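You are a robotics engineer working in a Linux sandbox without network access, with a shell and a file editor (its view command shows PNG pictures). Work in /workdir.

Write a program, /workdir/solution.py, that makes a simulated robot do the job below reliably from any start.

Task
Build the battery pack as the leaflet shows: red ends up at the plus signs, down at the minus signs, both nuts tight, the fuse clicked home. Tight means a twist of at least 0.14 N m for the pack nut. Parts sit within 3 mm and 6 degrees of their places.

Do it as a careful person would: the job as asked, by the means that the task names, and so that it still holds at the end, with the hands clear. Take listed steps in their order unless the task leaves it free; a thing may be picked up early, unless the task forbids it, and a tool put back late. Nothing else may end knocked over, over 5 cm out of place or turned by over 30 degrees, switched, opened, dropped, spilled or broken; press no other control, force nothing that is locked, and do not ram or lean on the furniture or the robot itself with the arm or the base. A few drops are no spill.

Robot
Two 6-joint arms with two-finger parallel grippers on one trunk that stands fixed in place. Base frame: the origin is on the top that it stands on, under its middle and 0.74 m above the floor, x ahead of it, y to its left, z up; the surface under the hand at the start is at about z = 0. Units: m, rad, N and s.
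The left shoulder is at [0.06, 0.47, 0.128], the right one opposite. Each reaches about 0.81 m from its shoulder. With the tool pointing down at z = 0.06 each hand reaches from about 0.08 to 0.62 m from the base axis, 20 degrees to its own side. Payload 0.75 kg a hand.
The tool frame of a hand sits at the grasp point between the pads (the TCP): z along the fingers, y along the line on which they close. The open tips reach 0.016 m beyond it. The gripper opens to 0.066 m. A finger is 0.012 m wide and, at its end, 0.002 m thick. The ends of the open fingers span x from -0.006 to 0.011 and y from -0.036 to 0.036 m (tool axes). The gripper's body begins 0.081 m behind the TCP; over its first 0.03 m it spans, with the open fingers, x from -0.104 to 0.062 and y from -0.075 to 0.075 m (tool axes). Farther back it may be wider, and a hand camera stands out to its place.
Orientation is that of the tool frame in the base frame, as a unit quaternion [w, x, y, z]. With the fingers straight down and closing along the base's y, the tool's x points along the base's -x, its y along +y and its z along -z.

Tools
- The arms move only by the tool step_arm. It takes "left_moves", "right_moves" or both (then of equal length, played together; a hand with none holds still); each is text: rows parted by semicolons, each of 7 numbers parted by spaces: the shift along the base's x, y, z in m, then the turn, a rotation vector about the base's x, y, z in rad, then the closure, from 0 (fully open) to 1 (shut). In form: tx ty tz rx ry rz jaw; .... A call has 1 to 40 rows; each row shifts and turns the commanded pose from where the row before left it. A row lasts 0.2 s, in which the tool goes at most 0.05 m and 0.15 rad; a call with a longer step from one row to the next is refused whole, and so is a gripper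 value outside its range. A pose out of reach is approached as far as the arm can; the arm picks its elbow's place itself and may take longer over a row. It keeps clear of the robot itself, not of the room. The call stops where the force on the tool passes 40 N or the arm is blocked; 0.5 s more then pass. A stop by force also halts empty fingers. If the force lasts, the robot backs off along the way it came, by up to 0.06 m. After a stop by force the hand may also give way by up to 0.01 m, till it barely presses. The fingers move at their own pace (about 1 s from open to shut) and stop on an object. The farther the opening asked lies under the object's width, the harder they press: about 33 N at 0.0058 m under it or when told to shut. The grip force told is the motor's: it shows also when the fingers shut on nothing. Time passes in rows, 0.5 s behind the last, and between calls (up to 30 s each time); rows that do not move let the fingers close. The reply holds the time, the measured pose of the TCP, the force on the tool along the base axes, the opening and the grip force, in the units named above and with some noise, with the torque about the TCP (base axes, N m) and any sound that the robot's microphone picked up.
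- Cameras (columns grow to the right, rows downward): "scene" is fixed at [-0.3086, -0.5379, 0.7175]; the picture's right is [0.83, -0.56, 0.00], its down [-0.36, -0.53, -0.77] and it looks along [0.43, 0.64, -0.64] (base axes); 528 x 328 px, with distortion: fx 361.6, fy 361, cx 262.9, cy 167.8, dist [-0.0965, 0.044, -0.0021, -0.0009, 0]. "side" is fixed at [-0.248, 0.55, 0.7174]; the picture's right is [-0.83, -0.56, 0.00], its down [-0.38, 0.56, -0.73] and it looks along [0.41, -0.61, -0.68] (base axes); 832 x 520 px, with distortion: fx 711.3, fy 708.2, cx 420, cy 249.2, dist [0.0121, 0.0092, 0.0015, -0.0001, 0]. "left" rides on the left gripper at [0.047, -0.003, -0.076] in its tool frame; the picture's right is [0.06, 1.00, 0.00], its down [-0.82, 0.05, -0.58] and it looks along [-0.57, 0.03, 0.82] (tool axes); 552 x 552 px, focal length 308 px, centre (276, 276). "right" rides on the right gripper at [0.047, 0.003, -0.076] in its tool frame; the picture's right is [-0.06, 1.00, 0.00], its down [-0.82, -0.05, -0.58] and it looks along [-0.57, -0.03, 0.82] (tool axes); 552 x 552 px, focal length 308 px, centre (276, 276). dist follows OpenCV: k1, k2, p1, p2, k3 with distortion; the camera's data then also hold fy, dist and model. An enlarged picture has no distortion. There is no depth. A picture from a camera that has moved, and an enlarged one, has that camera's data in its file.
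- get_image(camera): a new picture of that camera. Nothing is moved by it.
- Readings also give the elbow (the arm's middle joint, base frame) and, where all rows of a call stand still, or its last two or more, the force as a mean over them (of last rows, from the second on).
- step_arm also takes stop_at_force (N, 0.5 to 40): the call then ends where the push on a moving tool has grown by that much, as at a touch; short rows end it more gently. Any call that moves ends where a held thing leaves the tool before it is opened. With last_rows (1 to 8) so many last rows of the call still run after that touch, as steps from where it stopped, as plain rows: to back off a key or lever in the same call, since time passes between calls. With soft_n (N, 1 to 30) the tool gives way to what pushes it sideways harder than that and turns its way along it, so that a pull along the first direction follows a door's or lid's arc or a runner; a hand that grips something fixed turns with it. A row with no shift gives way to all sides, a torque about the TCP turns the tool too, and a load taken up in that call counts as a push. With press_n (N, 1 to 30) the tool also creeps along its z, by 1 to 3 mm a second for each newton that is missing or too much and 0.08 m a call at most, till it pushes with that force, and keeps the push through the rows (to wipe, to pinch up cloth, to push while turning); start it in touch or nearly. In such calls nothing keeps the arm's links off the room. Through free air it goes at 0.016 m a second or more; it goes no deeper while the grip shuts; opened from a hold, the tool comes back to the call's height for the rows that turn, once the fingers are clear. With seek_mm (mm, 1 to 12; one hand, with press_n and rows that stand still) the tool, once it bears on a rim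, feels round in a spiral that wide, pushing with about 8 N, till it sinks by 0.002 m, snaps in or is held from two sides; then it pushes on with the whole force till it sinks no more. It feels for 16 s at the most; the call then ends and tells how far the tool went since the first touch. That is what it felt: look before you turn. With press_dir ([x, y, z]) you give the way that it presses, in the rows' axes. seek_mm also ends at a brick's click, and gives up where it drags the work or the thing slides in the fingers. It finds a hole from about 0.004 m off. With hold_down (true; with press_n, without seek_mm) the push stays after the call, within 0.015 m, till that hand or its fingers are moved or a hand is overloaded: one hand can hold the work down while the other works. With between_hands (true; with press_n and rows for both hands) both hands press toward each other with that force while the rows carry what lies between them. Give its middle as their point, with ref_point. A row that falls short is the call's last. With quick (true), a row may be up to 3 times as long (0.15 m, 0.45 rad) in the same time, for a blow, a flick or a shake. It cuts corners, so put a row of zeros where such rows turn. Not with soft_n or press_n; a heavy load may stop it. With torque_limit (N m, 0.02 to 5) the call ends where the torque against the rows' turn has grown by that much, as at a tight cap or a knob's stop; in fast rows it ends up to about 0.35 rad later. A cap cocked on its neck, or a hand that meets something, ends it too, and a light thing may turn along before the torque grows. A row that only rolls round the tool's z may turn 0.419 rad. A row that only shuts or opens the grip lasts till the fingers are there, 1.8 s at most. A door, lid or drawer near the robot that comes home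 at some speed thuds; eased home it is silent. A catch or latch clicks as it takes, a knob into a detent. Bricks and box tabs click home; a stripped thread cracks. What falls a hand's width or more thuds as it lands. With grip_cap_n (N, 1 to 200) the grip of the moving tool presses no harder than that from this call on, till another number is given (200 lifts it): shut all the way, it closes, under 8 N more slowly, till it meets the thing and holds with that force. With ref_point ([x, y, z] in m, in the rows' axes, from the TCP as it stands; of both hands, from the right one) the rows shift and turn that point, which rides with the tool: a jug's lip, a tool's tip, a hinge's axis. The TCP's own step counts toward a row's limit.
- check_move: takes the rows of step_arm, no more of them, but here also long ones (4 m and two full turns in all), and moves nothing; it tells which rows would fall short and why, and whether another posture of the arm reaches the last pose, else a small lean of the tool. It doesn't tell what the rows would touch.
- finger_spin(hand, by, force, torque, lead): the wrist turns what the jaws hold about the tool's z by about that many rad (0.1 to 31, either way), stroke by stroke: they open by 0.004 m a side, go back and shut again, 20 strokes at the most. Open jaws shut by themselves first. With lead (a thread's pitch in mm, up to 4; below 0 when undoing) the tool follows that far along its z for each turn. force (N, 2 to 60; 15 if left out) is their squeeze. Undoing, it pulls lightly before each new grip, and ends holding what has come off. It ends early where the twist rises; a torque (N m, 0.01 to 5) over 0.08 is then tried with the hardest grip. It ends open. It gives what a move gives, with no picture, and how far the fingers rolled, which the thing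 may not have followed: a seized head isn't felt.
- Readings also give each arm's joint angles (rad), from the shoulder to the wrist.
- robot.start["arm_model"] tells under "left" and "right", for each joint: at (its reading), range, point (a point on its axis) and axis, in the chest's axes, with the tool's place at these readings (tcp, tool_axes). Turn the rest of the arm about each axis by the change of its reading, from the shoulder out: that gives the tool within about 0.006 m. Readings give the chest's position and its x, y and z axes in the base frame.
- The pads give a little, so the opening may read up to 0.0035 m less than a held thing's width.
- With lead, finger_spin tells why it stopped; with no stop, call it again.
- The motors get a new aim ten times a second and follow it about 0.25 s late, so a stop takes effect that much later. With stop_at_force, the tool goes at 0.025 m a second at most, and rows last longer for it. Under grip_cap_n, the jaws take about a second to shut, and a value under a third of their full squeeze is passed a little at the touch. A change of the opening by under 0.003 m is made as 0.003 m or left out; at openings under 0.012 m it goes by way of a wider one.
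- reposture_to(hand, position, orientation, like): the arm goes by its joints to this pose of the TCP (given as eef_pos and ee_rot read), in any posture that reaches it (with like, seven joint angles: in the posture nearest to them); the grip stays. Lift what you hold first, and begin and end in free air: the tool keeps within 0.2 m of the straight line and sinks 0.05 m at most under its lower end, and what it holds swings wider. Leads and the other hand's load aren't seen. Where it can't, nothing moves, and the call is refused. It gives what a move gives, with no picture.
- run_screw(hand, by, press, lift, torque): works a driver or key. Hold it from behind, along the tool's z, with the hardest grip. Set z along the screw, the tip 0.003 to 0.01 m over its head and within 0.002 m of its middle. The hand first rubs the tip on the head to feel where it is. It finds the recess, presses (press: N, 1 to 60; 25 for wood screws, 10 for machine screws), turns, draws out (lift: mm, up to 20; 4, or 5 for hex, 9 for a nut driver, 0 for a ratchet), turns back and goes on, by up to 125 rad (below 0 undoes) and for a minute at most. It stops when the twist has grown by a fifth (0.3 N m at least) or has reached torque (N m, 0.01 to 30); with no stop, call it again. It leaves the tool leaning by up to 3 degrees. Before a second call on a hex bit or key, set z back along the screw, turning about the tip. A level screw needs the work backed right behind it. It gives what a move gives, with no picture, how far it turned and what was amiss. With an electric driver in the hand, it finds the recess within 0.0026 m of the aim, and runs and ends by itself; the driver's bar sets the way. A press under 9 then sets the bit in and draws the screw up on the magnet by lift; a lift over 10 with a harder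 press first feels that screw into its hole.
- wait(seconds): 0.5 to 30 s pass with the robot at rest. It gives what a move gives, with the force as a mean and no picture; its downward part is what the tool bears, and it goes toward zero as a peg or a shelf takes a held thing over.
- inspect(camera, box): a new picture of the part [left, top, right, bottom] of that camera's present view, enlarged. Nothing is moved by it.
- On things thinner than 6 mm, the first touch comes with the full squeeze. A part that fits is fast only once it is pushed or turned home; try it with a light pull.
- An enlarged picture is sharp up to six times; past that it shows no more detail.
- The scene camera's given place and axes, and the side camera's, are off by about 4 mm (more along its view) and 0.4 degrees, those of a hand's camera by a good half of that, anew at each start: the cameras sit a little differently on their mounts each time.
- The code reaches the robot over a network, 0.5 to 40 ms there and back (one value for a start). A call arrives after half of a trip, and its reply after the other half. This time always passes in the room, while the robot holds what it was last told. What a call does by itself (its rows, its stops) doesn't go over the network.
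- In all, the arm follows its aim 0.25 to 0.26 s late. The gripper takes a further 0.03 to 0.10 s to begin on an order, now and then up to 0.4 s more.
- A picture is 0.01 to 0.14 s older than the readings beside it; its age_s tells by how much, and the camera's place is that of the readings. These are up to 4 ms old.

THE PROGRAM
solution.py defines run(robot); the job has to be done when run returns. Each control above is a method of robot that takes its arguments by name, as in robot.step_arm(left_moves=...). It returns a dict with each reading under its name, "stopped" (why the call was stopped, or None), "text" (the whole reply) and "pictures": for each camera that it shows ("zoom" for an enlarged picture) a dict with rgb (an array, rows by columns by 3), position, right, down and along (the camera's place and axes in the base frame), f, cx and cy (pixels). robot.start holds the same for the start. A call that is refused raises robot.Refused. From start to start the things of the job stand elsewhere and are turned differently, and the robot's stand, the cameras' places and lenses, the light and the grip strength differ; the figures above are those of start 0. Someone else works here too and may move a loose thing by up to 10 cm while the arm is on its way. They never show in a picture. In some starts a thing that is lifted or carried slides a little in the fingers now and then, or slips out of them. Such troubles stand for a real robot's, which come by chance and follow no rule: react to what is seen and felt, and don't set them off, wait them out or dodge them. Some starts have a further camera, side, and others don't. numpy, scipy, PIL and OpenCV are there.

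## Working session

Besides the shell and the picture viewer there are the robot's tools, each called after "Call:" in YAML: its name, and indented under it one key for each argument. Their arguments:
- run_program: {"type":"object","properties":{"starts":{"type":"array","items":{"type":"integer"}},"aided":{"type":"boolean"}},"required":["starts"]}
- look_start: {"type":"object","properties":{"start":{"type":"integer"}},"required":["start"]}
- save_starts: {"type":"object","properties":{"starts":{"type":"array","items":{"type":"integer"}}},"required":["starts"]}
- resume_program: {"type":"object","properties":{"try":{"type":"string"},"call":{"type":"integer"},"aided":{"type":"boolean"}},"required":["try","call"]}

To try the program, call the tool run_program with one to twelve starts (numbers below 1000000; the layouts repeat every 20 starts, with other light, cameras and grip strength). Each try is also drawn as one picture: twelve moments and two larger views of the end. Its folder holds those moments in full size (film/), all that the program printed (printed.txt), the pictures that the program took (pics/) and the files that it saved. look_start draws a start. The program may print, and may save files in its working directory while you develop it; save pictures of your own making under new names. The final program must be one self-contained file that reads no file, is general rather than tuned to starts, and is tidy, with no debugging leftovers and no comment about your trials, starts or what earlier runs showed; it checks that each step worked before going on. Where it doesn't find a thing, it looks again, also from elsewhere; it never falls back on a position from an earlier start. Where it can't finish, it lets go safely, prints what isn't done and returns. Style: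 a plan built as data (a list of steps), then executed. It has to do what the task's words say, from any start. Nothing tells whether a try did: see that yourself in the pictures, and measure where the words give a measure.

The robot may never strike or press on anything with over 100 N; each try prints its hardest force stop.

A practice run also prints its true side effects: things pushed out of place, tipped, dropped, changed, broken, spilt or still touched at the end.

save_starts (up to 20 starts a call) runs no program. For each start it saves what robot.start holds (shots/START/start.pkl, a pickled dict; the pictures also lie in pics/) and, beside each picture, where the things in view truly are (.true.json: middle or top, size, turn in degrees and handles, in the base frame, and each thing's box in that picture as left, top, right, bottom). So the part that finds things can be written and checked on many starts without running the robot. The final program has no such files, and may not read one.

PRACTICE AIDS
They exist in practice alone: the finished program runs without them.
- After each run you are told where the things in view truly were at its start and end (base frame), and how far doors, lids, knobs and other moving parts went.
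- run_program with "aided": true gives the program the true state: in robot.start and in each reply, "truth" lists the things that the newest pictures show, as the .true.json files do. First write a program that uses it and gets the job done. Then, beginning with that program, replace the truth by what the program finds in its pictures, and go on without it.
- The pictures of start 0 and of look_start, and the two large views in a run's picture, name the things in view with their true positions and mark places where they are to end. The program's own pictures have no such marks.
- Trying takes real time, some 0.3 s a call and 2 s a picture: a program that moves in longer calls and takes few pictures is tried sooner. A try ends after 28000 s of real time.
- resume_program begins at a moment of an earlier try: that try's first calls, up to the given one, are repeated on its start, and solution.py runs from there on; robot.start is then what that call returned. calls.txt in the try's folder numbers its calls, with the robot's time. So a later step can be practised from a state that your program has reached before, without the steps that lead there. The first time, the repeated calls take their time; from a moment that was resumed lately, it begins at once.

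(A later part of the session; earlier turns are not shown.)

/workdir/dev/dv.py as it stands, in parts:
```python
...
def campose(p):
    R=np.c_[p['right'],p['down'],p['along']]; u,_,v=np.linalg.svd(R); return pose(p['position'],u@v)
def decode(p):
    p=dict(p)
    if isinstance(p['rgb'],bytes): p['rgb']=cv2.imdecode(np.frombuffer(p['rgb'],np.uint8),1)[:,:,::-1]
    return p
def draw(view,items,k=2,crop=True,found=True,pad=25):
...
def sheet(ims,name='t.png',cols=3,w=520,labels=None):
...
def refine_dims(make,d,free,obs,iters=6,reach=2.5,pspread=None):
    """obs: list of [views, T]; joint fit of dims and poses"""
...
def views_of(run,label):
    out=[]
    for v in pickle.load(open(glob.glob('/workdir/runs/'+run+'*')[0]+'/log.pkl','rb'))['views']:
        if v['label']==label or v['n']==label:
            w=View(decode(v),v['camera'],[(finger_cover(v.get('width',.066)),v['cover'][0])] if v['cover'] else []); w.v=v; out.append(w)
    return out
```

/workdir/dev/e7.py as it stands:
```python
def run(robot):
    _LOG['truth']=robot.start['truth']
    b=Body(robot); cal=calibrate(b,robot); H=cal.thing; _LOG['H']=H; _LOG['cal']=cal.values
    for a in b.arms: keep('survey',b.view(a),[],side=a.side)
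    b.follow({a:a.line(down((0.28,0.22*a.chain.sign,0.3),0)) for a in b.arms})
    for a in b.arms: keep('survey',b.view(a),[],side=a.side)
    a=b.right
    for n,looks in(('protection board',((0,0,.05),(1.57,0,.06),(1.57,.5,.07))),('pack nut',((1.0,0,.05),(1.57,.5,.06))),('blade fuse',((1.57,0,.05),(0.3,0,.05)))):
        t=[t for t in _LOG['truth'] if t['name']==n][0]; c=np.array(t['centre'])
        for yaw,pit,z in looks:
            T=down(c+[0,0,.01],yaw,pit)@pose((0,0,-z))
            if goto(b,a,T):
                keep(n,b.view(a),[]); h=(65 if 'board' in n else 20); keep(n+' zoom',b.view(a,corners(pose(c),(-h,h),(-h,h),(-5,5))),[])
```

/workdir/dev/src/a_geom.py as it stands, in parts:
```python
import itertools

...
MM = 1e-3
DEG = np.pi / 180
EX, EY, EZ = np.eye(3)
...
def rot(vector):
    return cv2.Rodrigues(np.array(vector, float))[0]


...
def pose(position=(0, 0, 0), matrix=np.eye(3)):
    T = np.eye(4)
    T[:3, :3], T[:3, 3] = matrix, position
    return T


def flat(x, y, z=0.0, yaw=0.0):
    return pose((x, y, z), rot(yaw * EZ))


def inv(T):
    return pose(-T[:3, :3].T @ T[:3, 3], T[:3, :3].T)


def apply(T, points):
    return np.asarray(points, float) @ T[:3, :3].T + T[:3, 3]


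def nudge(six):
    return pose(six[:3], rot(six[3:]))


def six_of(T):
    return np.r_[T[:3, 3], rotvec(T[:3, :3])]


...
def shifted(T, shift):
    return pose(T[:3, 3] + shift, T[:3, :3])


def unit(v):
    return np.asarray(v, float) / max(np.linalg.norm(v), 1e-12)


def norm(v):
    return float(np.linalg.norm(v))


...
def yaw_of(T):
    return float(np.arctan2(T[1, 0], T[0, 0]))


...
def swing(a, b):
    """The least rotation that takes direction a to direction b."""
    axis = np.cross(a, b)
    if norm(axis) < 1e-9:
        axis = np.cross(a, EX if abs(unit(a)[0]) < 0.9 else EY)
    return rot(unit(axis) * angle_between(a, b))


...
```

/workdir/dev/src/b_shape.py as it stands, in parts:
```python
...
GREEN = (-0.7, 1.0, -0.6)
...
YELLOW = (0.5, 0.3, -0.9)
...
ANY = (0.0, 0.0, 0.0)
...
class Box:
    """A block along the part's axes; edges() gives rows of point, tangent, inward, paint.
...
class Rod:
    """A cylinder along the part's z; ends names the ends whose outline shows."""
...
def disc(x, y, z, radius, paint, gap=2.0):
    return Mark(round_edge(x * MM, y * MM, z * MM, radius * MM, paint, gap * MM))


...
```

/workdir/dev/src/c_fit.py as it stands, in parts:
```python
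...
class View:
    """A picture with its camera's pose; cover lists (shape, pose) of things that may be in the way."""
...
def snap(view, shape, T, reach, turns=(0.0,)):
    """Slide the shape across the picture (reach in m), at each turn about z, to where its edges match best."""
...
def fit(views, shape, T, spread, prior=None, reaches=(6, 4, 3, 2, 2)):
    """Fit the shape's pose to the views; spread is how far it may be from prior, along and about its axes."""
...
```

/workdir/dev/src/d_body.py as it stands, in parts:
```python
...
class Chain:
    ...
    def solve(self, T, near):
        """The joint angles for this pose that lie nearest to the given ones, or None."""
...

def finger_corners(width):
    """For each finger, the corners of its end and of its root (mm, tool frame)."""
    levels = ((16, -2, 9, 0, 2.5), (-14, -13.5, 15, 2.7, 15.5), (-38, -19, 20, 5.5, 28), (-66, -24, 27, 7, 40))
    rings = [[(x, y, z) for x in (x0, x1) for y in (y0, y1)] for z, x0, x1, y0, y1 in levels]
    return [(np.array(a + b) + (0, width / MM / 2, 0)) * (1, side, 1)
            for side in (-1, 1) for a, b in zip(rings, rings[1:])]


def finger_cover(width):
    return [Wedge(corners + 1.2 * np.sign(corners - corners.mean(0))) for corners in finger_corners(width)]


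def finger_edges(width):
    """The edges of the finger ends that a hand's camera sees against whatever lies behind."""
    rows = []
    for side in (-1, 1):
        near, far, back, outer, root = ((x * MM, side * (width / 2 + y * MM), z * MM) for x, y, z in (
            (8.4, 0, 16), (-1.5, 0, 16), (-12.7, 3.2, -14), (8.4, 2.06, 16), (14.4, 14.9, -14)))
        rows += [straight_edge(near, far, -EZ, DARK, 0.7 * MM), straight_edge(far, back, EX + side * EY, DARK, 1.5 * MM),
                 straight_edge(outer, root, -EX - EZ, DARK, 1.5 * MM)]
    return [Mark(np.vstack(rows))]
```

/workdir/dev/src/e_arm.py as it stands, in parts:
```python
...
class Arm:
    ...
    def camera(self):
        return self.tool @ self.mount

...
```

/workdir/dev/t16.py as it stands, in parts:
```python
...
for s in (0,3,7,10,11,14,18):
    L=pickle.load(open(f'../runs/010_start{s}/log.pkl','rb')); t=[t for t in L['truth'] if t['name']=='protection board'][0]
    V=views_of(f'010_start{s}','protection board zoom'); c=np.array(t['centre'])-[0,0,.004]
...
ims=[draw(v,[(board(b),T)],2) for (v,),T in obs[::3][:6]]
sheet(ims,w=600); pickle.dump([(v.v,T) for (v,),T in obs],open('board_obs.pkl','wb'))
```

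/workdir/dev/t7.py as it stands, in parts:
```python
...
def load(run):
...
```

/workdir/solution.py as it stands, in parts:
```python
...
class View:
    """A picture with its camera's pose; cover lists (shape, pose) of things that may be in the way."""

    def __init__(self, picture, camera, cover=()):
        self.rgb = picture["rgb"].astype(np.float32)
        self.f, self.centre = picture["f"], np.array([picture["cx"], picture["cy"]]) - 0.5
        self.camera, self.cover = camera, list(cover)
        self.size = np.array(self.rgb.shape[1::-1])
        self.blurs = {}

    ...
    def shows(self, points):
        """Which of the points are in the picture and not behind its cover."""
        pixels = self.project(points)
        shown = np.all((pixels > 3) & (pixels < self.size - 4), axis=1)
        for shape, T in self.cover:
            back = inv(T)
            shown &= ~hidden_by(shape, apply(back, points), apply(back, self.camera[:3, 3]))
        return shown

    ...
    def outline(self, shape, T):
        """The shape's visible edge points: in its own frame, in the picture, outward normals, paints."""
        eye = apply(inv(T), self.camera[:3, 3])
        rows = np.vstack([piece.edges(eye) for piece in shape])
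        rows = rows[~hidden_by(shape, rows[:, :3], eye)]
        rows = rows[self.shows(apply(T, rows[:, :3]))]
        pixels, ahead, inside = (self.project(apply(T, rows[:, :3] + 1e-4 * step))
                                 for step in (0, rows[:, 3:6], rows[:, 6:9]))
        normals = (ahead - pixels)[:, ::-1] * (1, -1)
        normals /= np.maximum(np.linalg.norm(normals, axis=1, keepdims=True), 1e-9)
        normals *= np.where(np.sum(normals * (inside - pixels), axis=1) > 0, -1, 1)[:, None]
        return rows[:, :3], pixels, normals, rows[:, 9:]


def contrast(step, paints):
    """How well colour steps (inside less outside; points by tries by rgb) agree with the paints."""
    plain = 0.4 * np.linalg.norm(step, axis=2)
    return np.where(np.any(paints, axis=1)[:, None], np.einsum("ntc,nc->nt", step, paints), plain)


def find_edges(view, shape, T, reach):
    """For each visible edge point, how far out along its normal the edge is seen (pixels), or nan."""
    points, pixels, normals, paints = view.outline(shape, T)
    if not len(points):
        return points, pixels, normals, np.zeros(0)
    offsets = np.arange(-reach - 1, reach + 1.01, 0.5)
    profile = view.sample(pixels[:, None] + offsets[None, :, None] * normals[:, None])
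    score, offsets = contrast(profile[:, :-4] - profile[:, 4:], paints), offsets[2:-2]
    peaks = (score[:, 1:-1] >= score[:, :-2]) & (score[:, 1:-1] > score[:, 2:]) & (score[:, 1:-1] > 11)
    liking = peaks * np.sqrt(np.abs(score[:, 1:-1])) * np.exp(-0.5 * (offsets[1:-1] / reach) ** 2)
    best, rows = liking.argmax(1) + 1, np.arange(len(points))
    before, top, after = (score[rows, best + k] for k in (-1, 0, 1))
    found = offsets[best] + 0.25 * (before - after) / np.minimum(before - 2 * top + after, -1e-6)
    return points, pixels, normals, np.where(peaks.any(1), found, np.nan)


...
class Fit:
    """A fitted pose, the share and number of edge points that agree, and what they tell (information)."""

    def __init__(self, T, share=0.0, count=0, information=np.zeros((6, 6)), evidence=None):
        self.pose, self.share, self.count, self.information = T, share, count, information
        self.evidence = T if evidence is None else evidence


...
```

View /workdir/dev/t.png

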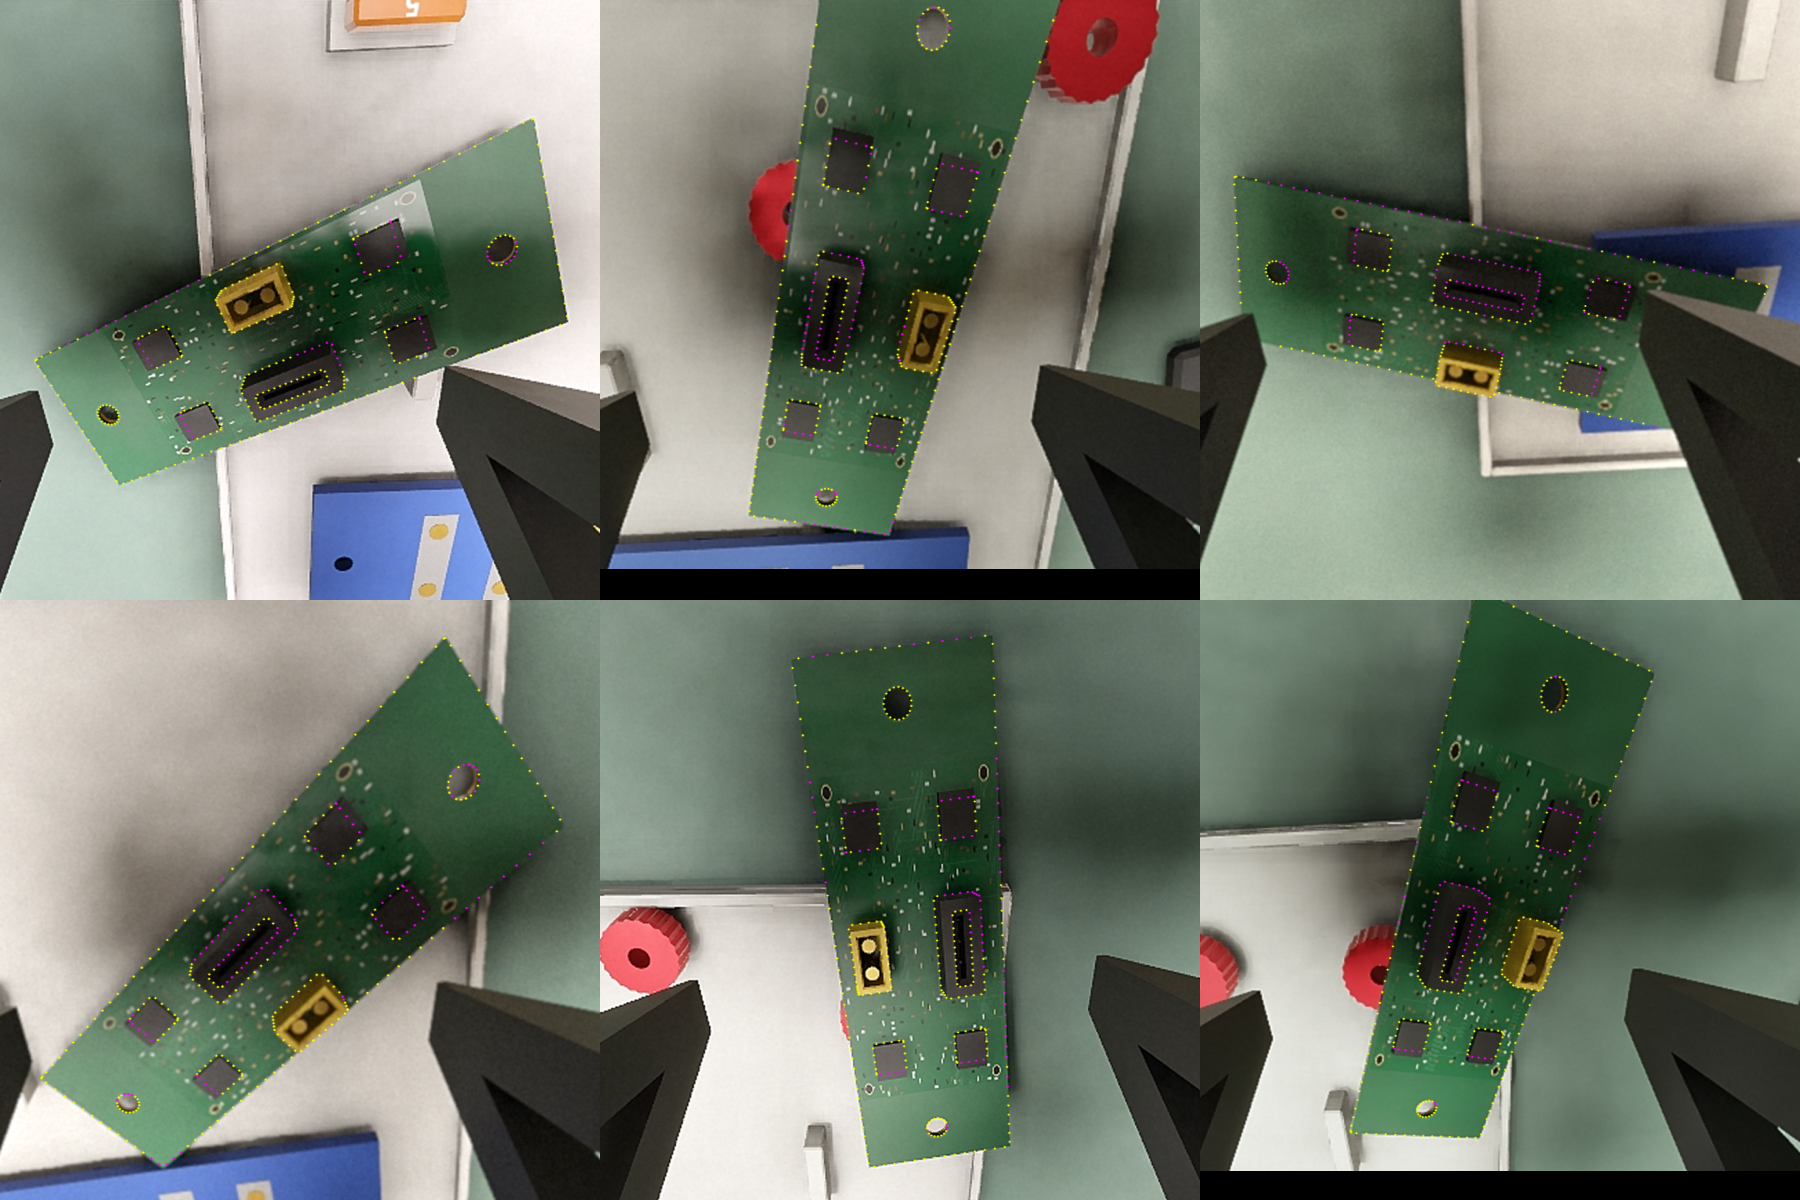

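```bash
cd /workdir/dev && cat > t17.py <<'E'
exec(open('dv.py').read())
NG=(0.7,-1,0.15)
def board(d):
    s=[Box((-62,62),(-21,21),(-d['t'],0),GREEN),Box((-d['sx'],d['sx']),(d['s0'],d['s1']),(0,d['sh']),NG,2),Box((-d['yx'],d['yx']),(d['y0'],d['y1']),(0,d['yh']),YELLOW,2)]
    s+=[Box((i*d['cx']-d['a'],i*d['cx']+d['a']),(j*d['cy']-d['c'],j*d['cy']+d['c']),(0,d['ch']),NG,2) for i in(-1,1) for j in(-1,1)]
    return s+[disc(i*52,0,0,d['rh'],ANY,1) for i in(-1,1)]
b=dict(t=1.6,sx=11.55,s0=-13.67,s1=-4.33,sh=9,yx=7.5,y0=9,y1=17,yh=9,cx=29,cy=11,a=5,c=4,ch=1.8,rh=3)
obs=[[[View(decode(v),v['camera'],[(finger_cover(.066),v['cover'][0])])],T] for v,T in pickle.load(open('board_obs.pkl','rb'))]
refine_dims(board,b,list(b),obs,reach=3,iters=5)
print([round(fit(v,board(b),T,[.01]*3+[.1]*3).share,2) for v,T in obs])
ims=[draw(v,[(board(b),T)],2) for (v,),T in obs[::8][:3]]
RZ=(1,-.5,-.5)
def nut(d): return [Rod(0,0,(-d['h'],0),d['r'],RZ,gap=1.5),disc(0,0,0,d['rh'],(-1,0.3,0.3),.6)]
def fuse(d): return [Box((-d['x'],d['x']),(-d['y'],d['y']),(-d['h'],0),(1,-.1,-.9),1,foot=True),Box((-12,12),(-5,5),(-20,-12))]
for name,make,d,dz,sp in (('pack nut',nut,dict(h=11,r=9.8,rh=2.7),.0065,[.01]*3+[.3,.3,.01]),('blade fuse',fuse,dict(x=9.5,y=2.5,h=10),.01,[.01]*3+[.02,.02,.1])):
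    obs=[]
    for s in ((0,7,15,18) if 'nut' in name else (0,3,7,10,11,14,15,18)):
        L=pickle.load(open(f'../runs/010_start{s}/log.pkl','rb')); t=[t for t in L['truth'] if t['name']==name][0]
        V=views_of(f'010_start{s}',name+' zoom'); S=make(d)
        if not V: continue
        T=snap(V[0],S,flat(*(np.array(t['centre'])+[0,0,dz]),t['yaw']*DEG),.02); F=fit(V[:1],S,T,[.005,.005,.001]+sp[3:],reaches=(14,10,8,6,4,3,2))
        F=fit(V,S,F.pose,sp,reaches=(20,14,10,8,6,4,3,2)); print(s,t['centre'],t['tilt'],t['yaw'],(F.pose[:3,3]*1e3),F.pose[:3,2],yaw_of(F.pose)/DEG,round(F.share,2))
        if F.share>.25: obs.append([V,F.pose])
    refine_dims(make,d,list(d),obs,reach=6,iters=5,pspread=sp); refine_dims(make,d,list(d),obs,reach=3,iters=4,pspread=sp)
    for V,T in obs: print(T[:3,3]*1e3,[(six_of(inv(T)@F.pose)*np.repeat([1e3,57.3],3),round(F.share,2)) for F in (fit([v],make(d),T,sp) for v in V)])
    ims+=[draw(v,[(make(d),T)],2) for V,T in obs[:2] for v in V][:3]
sheet(ims,w=520)
E
python t17.py
```

```text
med|r| 0.191 5609 {'t': 1.45, 'sx': 11.55, 's0': -13.68, 's1': -4.36, 'sh': 8.95, 'yx': 7.54, 'y0': 9.03, 'y1': 17.07, 'yh': 9.09, 'cx': 29.06, 'cy': 11.04, 'a': 4.98, 'c': 3.97, 'ch': 1.96, 'rh': 2.97}
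[0.88, 0.82, 0.89, 0.8, 0.94, 0.91, 0.66, 0.67, 0.84, 0.76, 0.93, 0.86, 0.87, 0.96, 0.94, 0.84, 0.96, 0.87, 0.69, 0.83, 0.84]
0 [0.097, -0.161, 0.011] 0 -79.0 [  96.15 -160.38   16.42] [ 0.   -0.03  1.  ] -78.96500824541359 0.4
7 [0.246, -0.068, 0.011] 0 34.0 [251.17 -70.52  18.15] [0.02 0.   1.  ] 34.00301820910923 0.55
15 [0.167, -0.097, 0.012] 13 -93.0 [168.58 -96.37  16.58] [ 0.01 -0.01  1.  ] -92.99403158691014 0.5
18 [0.168, -0.085, 0.011] 0 -90.0 [177.97 -83.95  16.27] [-0.05 -0.    1.  ] -90.06314089100097 0.36
med|r| 0.851 630 {'h': 10.17, 'r': 9.82, 'rh': 2.76}
med|r| 0.642 529 {'h': 10.08, 'r': 9.81, 'rh': 2.76}
[  96.2  -160.41   16.5 ] [(array([ 0.1 , -0.22,  0.57,  0.31,  0.01,  0.  ]), 0.62), (array([ 1.87, -0.82,  1.58,  0.14, -2.52,  0.  ]), 0.74)]
[251.17 -70.54  18.16] [(array([ 0.13,  0.03, -0.33,  1.42, -0.24, -0.  ]), 0.65), (array([-0.02, -0.01,  0.04, -1.23, -0.2 ,  0.  ]), 0.69)]
[168.56 -96.31  16.52] [(array([ 0.17, -0.17,  0.48, -0.45,  0.91,  0.  ]), 0.64), (array([ 1.54,  0.09,  1.58,  0.64, -0.94, -0.  ]), 0.73)]
[177.86 -84.06  16.63] [(array([-0.45,  0.3 , -1.25, -4.39,  2.06, -0.01]), 0.57), (array([-0.79,  0.55, -0.58, -4.78,  0.44, -0.  ]), 0.62)]
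0 [0.067, -0.246, 0.014] 0 -92.0 [  66.3  -245.26   24.82] [-0.    0.01  1.  ] -91.93739899377246 0.68
3 [0.118, -0.24, 0.014] 0 -90.0 [ 113.34 -241.98   24.44] [-0.   -0.01  1.  ] -89.33716904316009 0.51
7 [0.218, -0.19, 0.014] 0 -90.0 [ 223.5  -192.08   21.86] [-0.    0.01  1.  ] -90.12109304251186 0.5
10 [0.277, -0.248, 0.014] 0 -84.0 [ 278.28 -244.07   22.67] [0.01 0.01 1.  ] -84.4745382243737 0.51
11 [0.215, -0.276, 0.014] 0 -93.0 [ 221.18 -274.79   21.5 ] [-0.01  0.01  1.  ] -93.16781374015707 0.62
14 [0.168, -0.19, 0.014] 0 -90.0 [ 166.64 -188.34   22.37] [ 0.02 -0.    1.  ] -90.11477920728244 0.65
15 [0.165, -0.203, 0.014] 0 -92.0 [ 164.14 -201.54   21.99] [0.03 0.01 1.  ] -92.80131380504756 0.74
18 [0.168, -0.19, 0.014] 0 -90.0 [ 177.49 -188.89   20.79] [ 0.   -0.03  1.  ] -90.00017723710623 0.44
med|r| 0.36 1064 {'x': 9.35, 'y': 2.37, 'h': 11.03}
med|r| 0.262 935 {'x': 9.31, 'y': 2.39, 'h': 11.0}
[  66.32 -245.42   25.16] [(array([ 0.81, -0.01, -0.01, -0.36,  0.29, -0.11]), 0.84), (array([-0.01,  0.08, -0.22, -0.04,  0.  ,  0.06]), 0.84)]
[ 113.25 -241.96   24.98] [(array([-2.17, -0.49, -6.32, -0.91,  0.16, -0.28]), 0.79), (array([ 0.02,  0.62, -1.76, -0.61,  0.13,  0.01]), 0.83)]
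[ 223.6  -192.14   21.95] [(array([-2.57,  0.47, -4.34,  2.88,  0.11,  0.27]), 0.76), (array([ 0.13, -1.09,  2.21,  1.  ,  0.4 ,  0.1 ]), 0.84)]
[ 278.33 -244.1    22.99] [(array([-0.93,  0.26, -2.78, -0.57, -0.29,  0.38]), 0.84), (array([ 0.2 , -0.35,  0.78,  0.43,  0.95,  0.35]), 0.83)]
[ 221.19 -275.17   22.45] [(array([ 0.09, -0.04,  0.74,  0.28, -0.35, -0.  ]), 0.89), (array([-0.05,  0.17, -0.33, -0.3 , -0.16, -0.09]), 0.76)]
[ 166.66 -188.3    22.56] [(array([ 0.47, -0.  ,  2.11,  0.49, -0.5 , -0.21]), 0.86), (array([ 0.11,  1.  , -2.41, -1.01, -0.86, -0.32]), 0.83)]
[ 164.17 -201.96   22.26] [(array([ 0.68, -0.06,  2.69, -0.41,  0.19, -0.53]), 0.81), (array([-0.16,  0.62, -1.61, -0.37, -0.47, -0.23]), 0.67)]
[ 177.59 -188.69   20.98] [(array([-0.94,  0.13, -1.1 , -0.2 , -0.57, -0.16]), 0.81), (array([ 0.2 ,  1.17, -2.29, -1.11, -0.09, -0.08]), 0.76)]
```

View /workdir/dev/t.png

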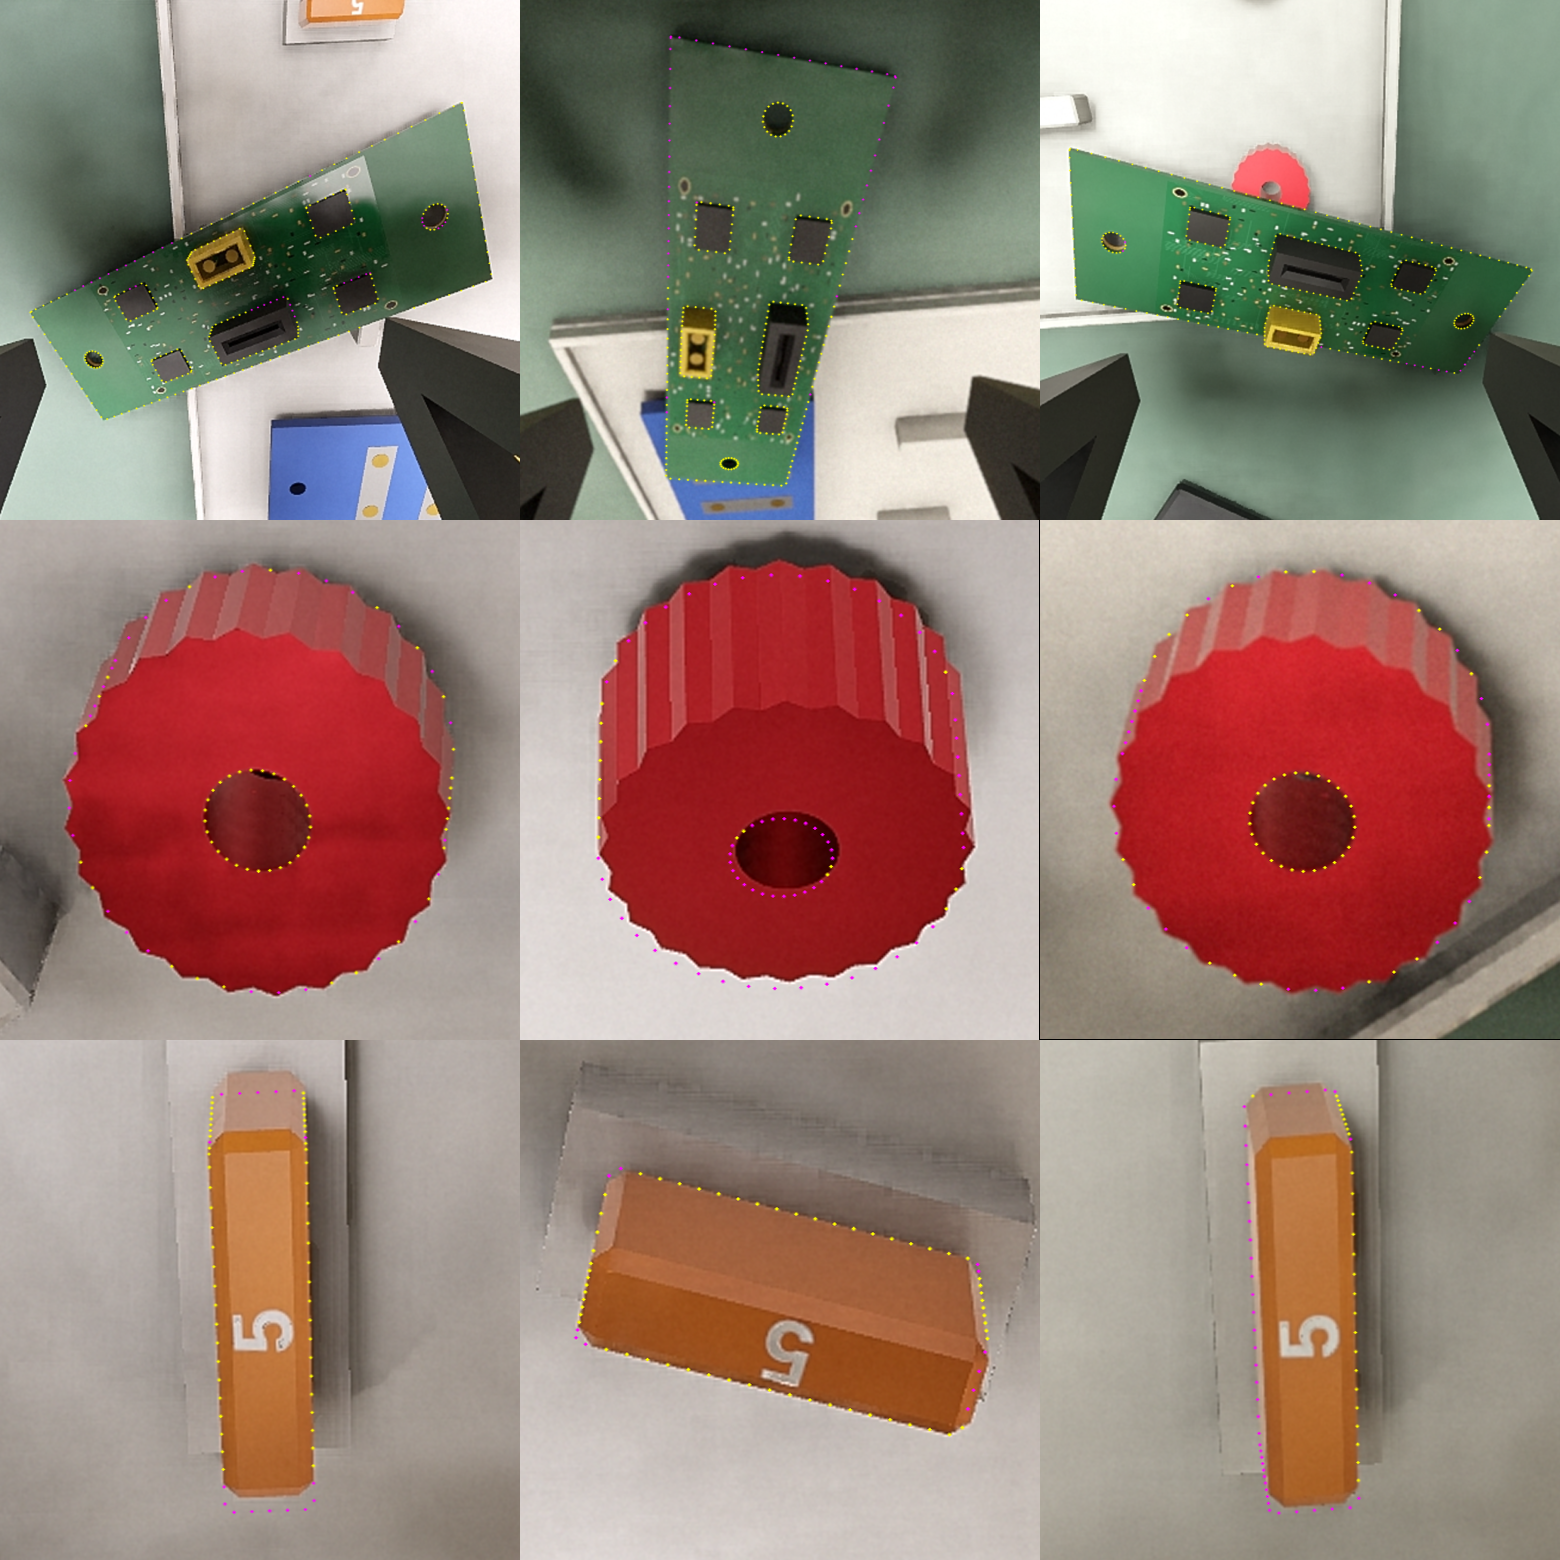

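```bash
cd /workdir/dev && cp -r src src_v1 && cat > src/b_shape.py <<'E'
# ---------------------------------------------------------------- shapes: their edges, what they hide, their room

# A paint is a mix of red, green and blue that is higher on a surface than around it.
RED = (1.0, -0.6, -0.45)
GREEN = (-0.7, 1.0, -0.6)
BLUE = (-0.6, -0.5, 1.0)
ORANGE = (1.0, -0.1, -0.9)
YELLOW = (0.5, 0.3, -0.9)
RED_RIM = (1.0, -0.3, -0.3)
BLUE_RIM = (-0.4, 0.0, 1.0)
DARK = (-0.2, -0.5, -0.2)
LIGHT = (0.2, 0.5, 0.2)
WHITE = (0.5, -0.2, 0.3)
NOT_BLUE = (0.6, 0.4, -0.9)
NOT_GREEN = (0.7, -1.0, 0.15)
ANY = (0.0, 0.0, 0.0)
NO_EDGE = np.zeros((0, 12))


def minus(paint):
    return tuple(-c for c in paint)


def straight_edge(a, b, inward, paint, gap):
    """Rows of point, tangent, inward direction and paint."""
    a, b = np.array(a, float), np.array(b, float)
    count = max(1, int(round(norm(b - a) / gap)))
    points = a + np.outer((np.arange(count) + 0.5) / count, b - a)
    return np.hstack([points, np.tile(np.r_[unit(b - a), inward, paint], (count, 1))])


def round_edge(x, y, z, radius, paint, gap):
    count = max(12, int(round(2 * np.pi * radius / gap)))
    turn = (np.arange(count) + 0.5) * 2 * np.pi / count
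    out = np.c_[np.cos(turn), np.sin(turn), np.zeros(count)]
    return np.hstack([out * radius + (x, y, z), np.cross(EZ, out), -out, np.tile(paint, (count, 1))])


class Mark:
    """Edges without a body: they show wherever nothing hides them."""

    solid = False

    def __init__(self, rows):
        self.rows = rows

    def edges(self, eye):
        return self.rows


class Solid:
    """The convex hull of some corners (mm). With crease, a paint, its top is told from its sides, not its foot."""

    solid = True

    def __init__(self, corners, paint=None, gap=3.0, crease=None):
        hull = ConvexHull(np.array(corners) * MM)
        self.corners, self.triangles = hull.points, hull.points[hull.simplices]
        self.faces, self.crease = np.unique(hull.equations.round(9), axis=0), crease
        rims = [np.zeros((0, 18))]
        for i, j in ((i, j) for i, near in enumerate(hull.neighbors) for j in near if paint and i < j):
            one, other = hull.equations[[i, j], :3]
            if norm(one - other) > 1e-6:
                ends = hull.points[np.intersect1d(hull.simplices[i], hull.simplices[j])]
                rows = straight_edge(*ends, -one - other, paint, gap * MM)
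                rims.append(np.hstack([rows, np.tile(np.r_[one, other], (len(rows), 1))]))
        self.rims = np.vstack(rims)

    def edges(self, eye):
        rows = self.rims[:, :12].copy()
        one, other = (np.sum((eye - rows[:, :3]) * self.rims[:, k:k + 3], axis=1) > 0 for k in (12, 15))
        if self.crease is None:
            return rows[one != other]
        crease = one & other & (rows[:, 8] < 0)
        rows[crease, 8:] = 0, *self.crease
        return rows[crease | ((one != other) & (rows[:, 8] <= 0))]

    def hides(self, points, eye):
        height = points @ self.faces[:, :3].T + self.faces[:, 3] + 1e-4
        rate = (eye - points) @ self.faces[:, :3].T
        cross = -height / np.where(np.abs(rate) < 1e-12, 1e-12, rate)
        return np.where(rate < 0, cross, 0).max(1) < np.where(rate >= 0, cross, 1).min(1)

    def distance(self, points):
        return (points @ self.faces[:, :3].T + self.faces[:, 3]).max(1)

    def skin(self, gap):
        points = []
        for triangle in self.triangles:
            count = int(np.linalg.norm(triangle - np.roll(triangle, 1, axis=0), axis=1).max() / gap) + 1
            shares = [(i, j, count - i - j) for i in range(count + 1) for j in range(count + 1 - i)]
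            points.append(np.array(shares) @ triangle / count)
        points = np.vstack([self.corners, *points])
        return points[np.unique((points / gap).round(), axis=0, return_index=True)[1]]


class Rod:
    """A cylinder along the part's z (mm); ends names the ends whose outline shows."""

    solid = True

    def __init__(self, x, y, zs, radius, paint=None, ends=(0, 1), gap=2.0):
        self.at, self.zs, self.radius = np.array([x, y]) * MM, np.array(zs) * MM, radius * MM
        self.paint, self.ends, self.gap = paint, ends, gap * MM
        self.corners = np.array(list(itertools.product((x - radius, x + radius), (y - radius, y + radius), zs))) * MM

    def edges(self, eye):
        if self.paint is None:
            return NO_EDGE
        rows, to_eye = [NO_EDGE], eye[:2] - self.at
        if norm(to_eye) > 1.3 * self.radius:
            for side in (-1, 1):
                turn = np.arctan2(to_eye[1], to_eye[0]) + side * np.arccos(self.radius / norm(to_eye))
                out = np.array([np.cos(turn), np.sin(turn)])
                ends = [np.r_[self.at + self.radius * out, z] for z in self.zs]
                rows.append(straight_edge(*ends, np.r_[-out, 0], self.paint, self.gap))
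        for end in self.ends:
            ring = round_edge(*self.at, self.zs[end], self.radius, self.paint, self.gap)
            wall_shows = np.sum((ring[:, :3] - eye) * ring[:, 6:9], axis=1) > 0
            face_shows = (eye[2] - self.zs[end]) * (2 * end - 1) > 0
            ring[:, 8] = 1 - 2 * end
            rows.append(ring[wall_shows != face_shows])
        return np.vstack(rows)

    def hides(self, points, eye):
        way, off = eye - points, points[:, :2] - self.at
        way[np.abs(way) < 1e-9] = 1e-9
        a, b = np.sum(way[:, :2] ** 2, axis=1), np.sum(way[:, :2] * off, axis=1)
        root = b * b - a * (np.sum(off ** 2, axis=1) - (self.radius - 1e-4) ** 2)
        half = np.sqrt(np.maximum(root, 0))
        z0, z1 = (self.zs[0] + 1e-4 - points[:, 2]) / way[:, 2], (self.zs[1] - 1e-4 - points[:, 2]) / way[:, 2]
        enter = np.maximum.reduce([(-b - half) / a, np.minimum(z0, z1), np.zeros(len(a))])
        leave = np.minimum.reduce([(-b + half) / a, np.maximum(z0, z1), np.ones(len(a))])
        return (root > 0) & (enter < leave)

    def distance(self, points):
        out = np.linalg.norm(points[:, :2] - self.at, axis=1) - self.radius
        return np.maximum.reduce([out, self.zs[0] - points[:, 2], points[:, 2] - self.zs[1]])

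    def skin(self, gap):
        levels = np.linspace(*self.zs, int(np.ptp(self.zs) / gap) + 2)
        return np.vstack([round_edge(*self.at, z, self.radius, ANY, gap)[:, :3] for z in levels])


def box(xs, ys, zs, *look, **more):
    return Solid(list(itertools.product(xs, ys, zs)), *look, **more)


def bevelled(xs, ys, zs, bevel, *look):
    spans = np.array([xs, ys, zs], float)
    return Solid([corner for axis in np.eye(3)
                  for corner in itertools.product(*(spans + np.outer(1 - axis, (bevel, -bevel))))], *look)


def disc(x, y, z, radius, paint, gap=2.0):
    return Mark(round_edge(x * MM, y * MM, z * MM, radius * MM, paint, gap * MM))


def band(z, radius, paint):
    """A border round a cylinder, with the paint above it."""
    rows = round_edge(0, 0, z * MM, radius * MM, paint, 1.5 * MM)
    rows[:, 6:9] = EZ
    return Mark(rows)


def polygon(corners, paint, gap):
    corners = np.array(corners) * MM
    return Mark(np.vstack([straight_edge(a, b, unit(corners.mean(0) - (a + b) / 2), paint, gap * MM)
                           for a, b in zip(corners, np.roll(corners, -1, axis=0))]))


def patch(xs, ys, z, paint, gap=2.0):
    return polygon([(xs[0], ys[0], z), (xs[1], ys[0], z), (xs[1], ys[1], z), (xs[0], ys[1], z)], paint, gap)


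class Shape:
    """Pieces in one frame."""

    def __init__(self, *pieces):
        self.pieces, self.solids = pieces, [piece for piece in pieces if piece.solid]
        self.corners = np.vstack([piece.corners for piece in self.solids] or [np.zeros(3)])
        self.middle = (self.corners.min(0) + self.corners.max(0)) / 2
        self.radius = np.linalg.norm(self.corners - self.middle, axis=1).max()

    def edges(self, eye):
        rows = np.vstack([piece.edges(eye) for piece in self.pieces])
        return rows[~self.hides(rows[:, :3], eye)]

    def hides(self, points, eye):
        hidden, way = np.zeros(len(points), bool), points - eye
        off = np.linalg.norm(np.cross(way, self.middle - eye), axis=1)
        near = np.flatnonzero(off <= self.radius * np.linalg.norm(way, axis=1))
        for piece in self.solids if len(near) else ():
            hidden[near] |= piece.hides(points[near], eye)
        return hidden

    def distance(self, points):
        """How far each point is from the shape, at the least."""
        distance = np.linalg.norm(points - self.middle, axis=1) - self.radius
        near = np.flatnonzero(distance < 0.03)
        if len(near):
            distance[near] = np.min([piece.distance(points[near]) for piece in self.solids], axis=0)
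        return distance

    def skin(self, gap):
        return np.vstack([piece.skin(gap) for piece in self.solids])
E
cat > src/c_fit.py <<'E'
# ---------------------------------------------------------------- fitting shapes to pictures

class View:
    """A picture with its camera's pose; cover lists (shape, pose) of things that may be in the way."""

    def __init__(self, picture, camera, cover=()):
        self.rgb = picture["rgb"].astype(np.float32)
        self.f, self.centre = picture["f"], np.array([picture["cx"], picture["cy"]]) - 0.5
        self.camera, self.cover = camera, list(cover)
        self.size = np.array(self.rgb.shape[1::-1])
        self.blurs = {}

    def behind(self, cover):
        """The same picture with more things in the way."""
        view = copy.copy(self)
        view.cover = self.cover + list(cover)
        return view

    def blurred(self, width):
        if width not in self.blurs:
            self.blurs[width] = cv2.GaussianBlur(self.rgb, (0, 0), width)
        return self.blurs[width]

    def project(self, points):
        local = apply(inv(self.camera), points)
        return self.centre + self.f * local[..., :2] / np.maximum(local[..., 2:], 1e-3)

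    def scale(self, point):
        """Pixels to the metre at a point."""
        return self.f / max(apply(inv(self.camera), point)[2], 0.03)

    def on_level(self, pixels, z):
        pixels = (np.asarray(pixels, float) - self.centre) / self.f
        ray = np.concatenate([pixels, np.ones(pixels.shape[:-1] + (1,))], axis=-1) @ self.camera[:3, :3].T
        return self.camera[:3, 3] + ray * (z - self.camera[2, 3]) / np.minimum(ray[..., 2:], -1e-3)

    def shows(self, points):
        """Which of the points are in the picture and not behind its cover."""
        pixels = self.project(points)
        shown = np.all((pixels > 3) & (pixels < self.size - 4), axis=1)
        for shape, T in self.cover:
            back = inv(T)
            shown &= ~shape.hides(apply(back, points), apply(back, self.camera[:3, 3]))
        return shown

    def sample(self, pixels, blur=0.6):
        pixels = np.asarray(pixels, np.float32)
        return cv2.remap(self.blurred(blur), pixels[..., 0], pixels[..., 1], cv2.INTER_LINEAR,
                         borderMode=cv2.BORDER_REPLICATE)

    def outline(self, shape, T):
        """The shape's visible edge points: in its own frame, in the picture, outward normals, paints."""
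        rows = shape.edges(apply(inv(T), self.camera[:3, 3]))
        rows = rows[self.shows(apply(T, rows[:, :3]))]
        pixels, ahead, inside = (self.project(apply(T, rows[:, :3] + 1e-4 * step))
                                 for step in (0, rows[:, 3:6], rows[:, 6:9]))
        normals = (ahead - pixels)[:, ::-1] * (1, -1)
        normals /= np.maximum(np.linalg.norm(normals, axis=1, keepdims=True), 1e-9)
        normals *= np.where(np.sum(normals * (inside - pixels), axis=1) > 0, -1, 1)[:, None]
        return rows[:, :3], pixels, normals, rows[:, 9:]

    def exposure(self, shape, T):
        """The share of the shape's edges that this picture would show."""
        rows = shape.edges(apply(inv(T), self.camera[:3, 3]))
        return float(np.mean(self.shows(apply(T, rows[:, :3])))) if len(rows) else 0.0


def contrast(step, paints):
    """How well colour steps (inside less outside; points by tries by rgb) agree with the paints."""
    plain = 0.4 * np.sqrt(np.einsum("ntc,ntc->nt", step, step))
    return np.where(np.any(paints, axis=1)[:, None], (step @ paints[:, :, None].astype(np.float32))[..., 0], plain)


def find_edges(view, shape, T, reach):
    """For each visible edge point, how far out along its normal the edge is seen (pixels), or nan."""
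    points, pixels, normals, paints = view.outline(shape, T)
    if not len(points):
        return points, pixels, normals, np.zeros(0)
    offsets = np.arange(-reach - 1, reach + 1.01, 0.5)
    profile = view.sample(pixels[:, None] + offsets[None, :, None] * normals[:, None])
    score, offsets = contrast(profile[:, :-4] - profile[:, 4:], paints), offsets[2:-2]
    peaks = (score[:, 1:-1] >= score[:, :-2]) & (score[:, 1:-1] > score[:, 2:]) & (score[:, 1:-1] > 9)
    liking = peaks * np.sqrt(np.abs(score[:, 1:-1])) * np.exp(-0.5 * (offsets[1:-1] / reach) ** 2)
    best, rows = liking.argmax(1) + 1, np.arange(len(points))
    before, top, after = (score[rows, best + k] for k in (-1, 0, 1))
    found = offsets[best] + 0.25 * (before - after) / np.minimum(before - 2 * top + after, -1e-6)
    return points, pixels, normals, np.where(peaks.any(1), found, np.nan)


def snap(view, shape, guesses, reach, across=EZ):
    """Slide each guessed pose by up to reach, square to across, to where its edges match; the best come first."""
    flats = swing(EZ, across)[:, :2].T
    span = reach * view.scale(guesses[0][:3, 3])
    steps = int(np.clip(span / 1.5, 2, 14))
    slides = np.array([pair for pair in itertools.product(range(-steps, steps + 1), repeat=2)
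                       if np.hypot(*pair) <= steps]) @ flats * reach / steps
    stride = round(max(1.5, span / steps) * 2) / 2
    ranked = []
    for T in guesses:
        points, _, normals, paints = view.outline(shape, T)
        if len(points) < 12:
            continue
        some = slice(None, None, max(1, len(points) // 120))
        pixels, out = view.project(apply(T, points[some])[:, None] + slides), stride * normals[some, None]
        step = view.sample(pixels - out, 0.6 * stride) - view.sample(pixels + out, 0.6 * stride)
        score = np.clip(contrast(step, paints[some]), -10, 35).mean(0) * len(points) / (len(points) + 15)
        score *= 1 - 0.15 * np.sum(slides ** 2, axis=1) / reach ** 2
        ranked.append((score.max(), shifted(T, slides[score.argmax()])))
    return [T for _, T in sorted(ranked, key=lambda pair: -pair[0])]


class Fit:
    """A fitted pose, the share and number of edge points that agree, and what they tell (information)."""

    def __init__(self, T, share=0.0, count=0, information=np.zeros((6, 6))):
        self.pose, self.share, self.count, self.information = T, share, count, information

    @property
    def merit(self):
        return self.share * self.count / (self.count + 8)


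def best_of(fits):
    return max(fits, key=lambda found: found.merit, default=Fit(np.eye(4)))


def fit(view, shape, T, spread, prior=None, reaches=(6, 4, 3, 2, 2), axes=np.eye(3)):
    """Fit the shape's pose; spread is how far it may be from prior, along (mm) and about (degrees) the axes."""
    prior = T if prior is None else prior
    to_axes = np.kron(np.eye(2), axes.T @ prior[:3, :3]) / (np.array(spread) * np.repeat([MM, DEG], 3))[:, None]
    stiffness = to_axes.T @ to_axes
    for reach in reaches:
        points, pixels, normals, gaps = find_edges(view, shape, T, reach)
        total, seen = len(gaps), np.isfinite(gaps)
        if seen.sum() < 8:
            return Fit(T)
        points, pixels, normals, gaps = points[seen], pixels[seen], normals[seen], gaps[seen]
        moved = points + 1e-6 * np.concatenate([np.eye(3)[:, None] + 0 * points, np.cross(np.eye(3)[:, None], points)])
        slopes = 1e6 * np.sum((view.project(apply(T, moved)) - pixels) * normals, axis=2).T
        away, step = six_of(inv(prior) @ T), np.zeros(6)
        for scale in np.geomspace(reach, max(0.7, reach / 4), 5):
            weights = 1 / (1 + ((gaps - slopes @ step) / scale) ** 2) ** 2
            information = slopes.T @ (weights[:, None] * slopes)
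            step = np.linalg.solve(information + stiffness, slopes.T @ (weights * gaps) - stiffness @ away)
        T = T @ nudge(step)
    agree = int(np.sum(np.abs(gaps - slopes @ step) < max(1.0, 0.25 * MM * view.scale(T[:3, 3]))))
    return Fit(T, agree / total, agree, information)


def polish(view, shape, found, spread, prior, tilts):
    """Try the fit again from poses tilted by each of these angles, since a steep view tells little of the tilt."""
    for tilt in tilts:
        middle = pose(apply(found.pose, shape.middle * (1, 1, 0.6)))
        turns = [pose(matrix=rot(tilt * DEG * np.array([np.cos(way), np.sin(way), 0]))) for way in np.arange(6) * 60 * DEG]
        found = best_of([found] + [fit(view, shape, middle @ turn @ inv(middle) @ found.pose, spread, prior, (5, 3, 2, 2))
                                   for turn in turns])
    return found
E
sed -i 's/^import itertools/import copy\nimport itertools/' src/a_geom.py
python - <<'E'
s=open('src/d_body.py').read()
i=s.index('def finger_corners')
s=s[:i]+'''def finger_corners(width):
    """The corners of the three lengths of each finger (mm, tool frame)."""
    levels = ((16, -2, 9, 0, 2.5), (-14, -13.5, 15, 2.7, 15.5), (-38, -19, 20, 5.5, 28), (-81, -25, 28, 7, 42))
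    rings = [[(x, y, z) for x in (x0, x1) for y in (y0, y1)] for z, x0, x1, y0, y1 in levels]
    return [(np.array(a + b) + (0, width / MM / 2, 0)) * (1, side, 1)
            for side in (-1, 1) for a, b in zip(rings, rings[1:])]


PALM = [box((-40, 40), (-75, 75), (-120, -81)), box((-108, -40), (-24, 24), (-150, -81)),
        box((35, 65), (-15, 15), (-110, -68)), box((-40, 40), (-40, 40), (-230, -120))]


class Hand:
    """A hand at one opening: its shape, what its fingers hide, and its skin with the room that each point needs."""

    made = {}

    def __init__(self, width):
        fingers = [Solid(corners) for corners in finger_corners(width)]
        self.shape = Shape(*fingers, *PALM)
        self.cover = Shape(*(Solid(c + 1.2 * np.sign(c - c.mean(0))) for c in finger_corners(width)))
        self.skin = np.vstack([piece.skin(gap * MM) for piece, gap in zip(self.shape.solids, (2.5, 5, 8) * 2 + (10,) * 4)])
        self.room = np.clip(0.08 * (0.006 - self.skin[:, 2]), 0, 0.008)

    @classmethod
    def at(cls, width):
        key = int(round(width / MM))
        if key not in cls.made:
            cls.made[key] = cls(key * MM)
        return cls.made[key]


def finger_edges(width):
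    """The edges of the finger ends that a hand's camera sees against whatever lies behind."""
    rows = []
    for side in (-1, 1):
        near, far, back, outer, root = ((x * MM, side * (width / 2 + y * MM), z * MM) for x, y, z in (
            (8.4, 0, 16), (-1.5, 0, 16), (-12.7, 3.2, -14), (8.4, 2.06, 16), (14.4, 14.9, -14)))
        rows += [straight_edge(near, far, -EZ, DARK, 0.7 * MM), straight_edge(far, back, EX + side * EY, DARK, 1.5 * MM),
                 straight_edge(outer, root, -EX - EZ, DARK, 1.5 * MM)]
    return Shape(Mark(np.vstack(rows)))
'''
open('src/d_body.py','w').write(s)
E
cat > t18.py <<'E'
exec(open('dv.py').read())
import json
d=pickle.load(open('../shots/0/start.pkl','rb')); ims=[]
for cam in('side','scene'):
    p=d['pictures'][cam]; v=View(p,campose(p)); k=2 if cam=='side' else 3; im=cv2.resize(p['rgb'][:,:,::-1],None,fx=k,fy=k,interpolation=cv2.INTER_CUBIC)
    for z,r in((0,.055),(.03,.055),(.06,.04),(.1,.025),(.2,.025),(.3,.025),(.4,.025)):
        for q in v.project(round_edge(0,0,z,r,ANY,.004)[:,:3]): cv2.circle(im,tuple((q*k).astype(int)),1,(0,255,255),-1)
    ims.append(im)
cv2.imwrite('t.png',np.hstack([ims[0][:984,700:1600],ims[1][:984,300:1200]]))
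E
python t18.py
```

```text
(no output)
```

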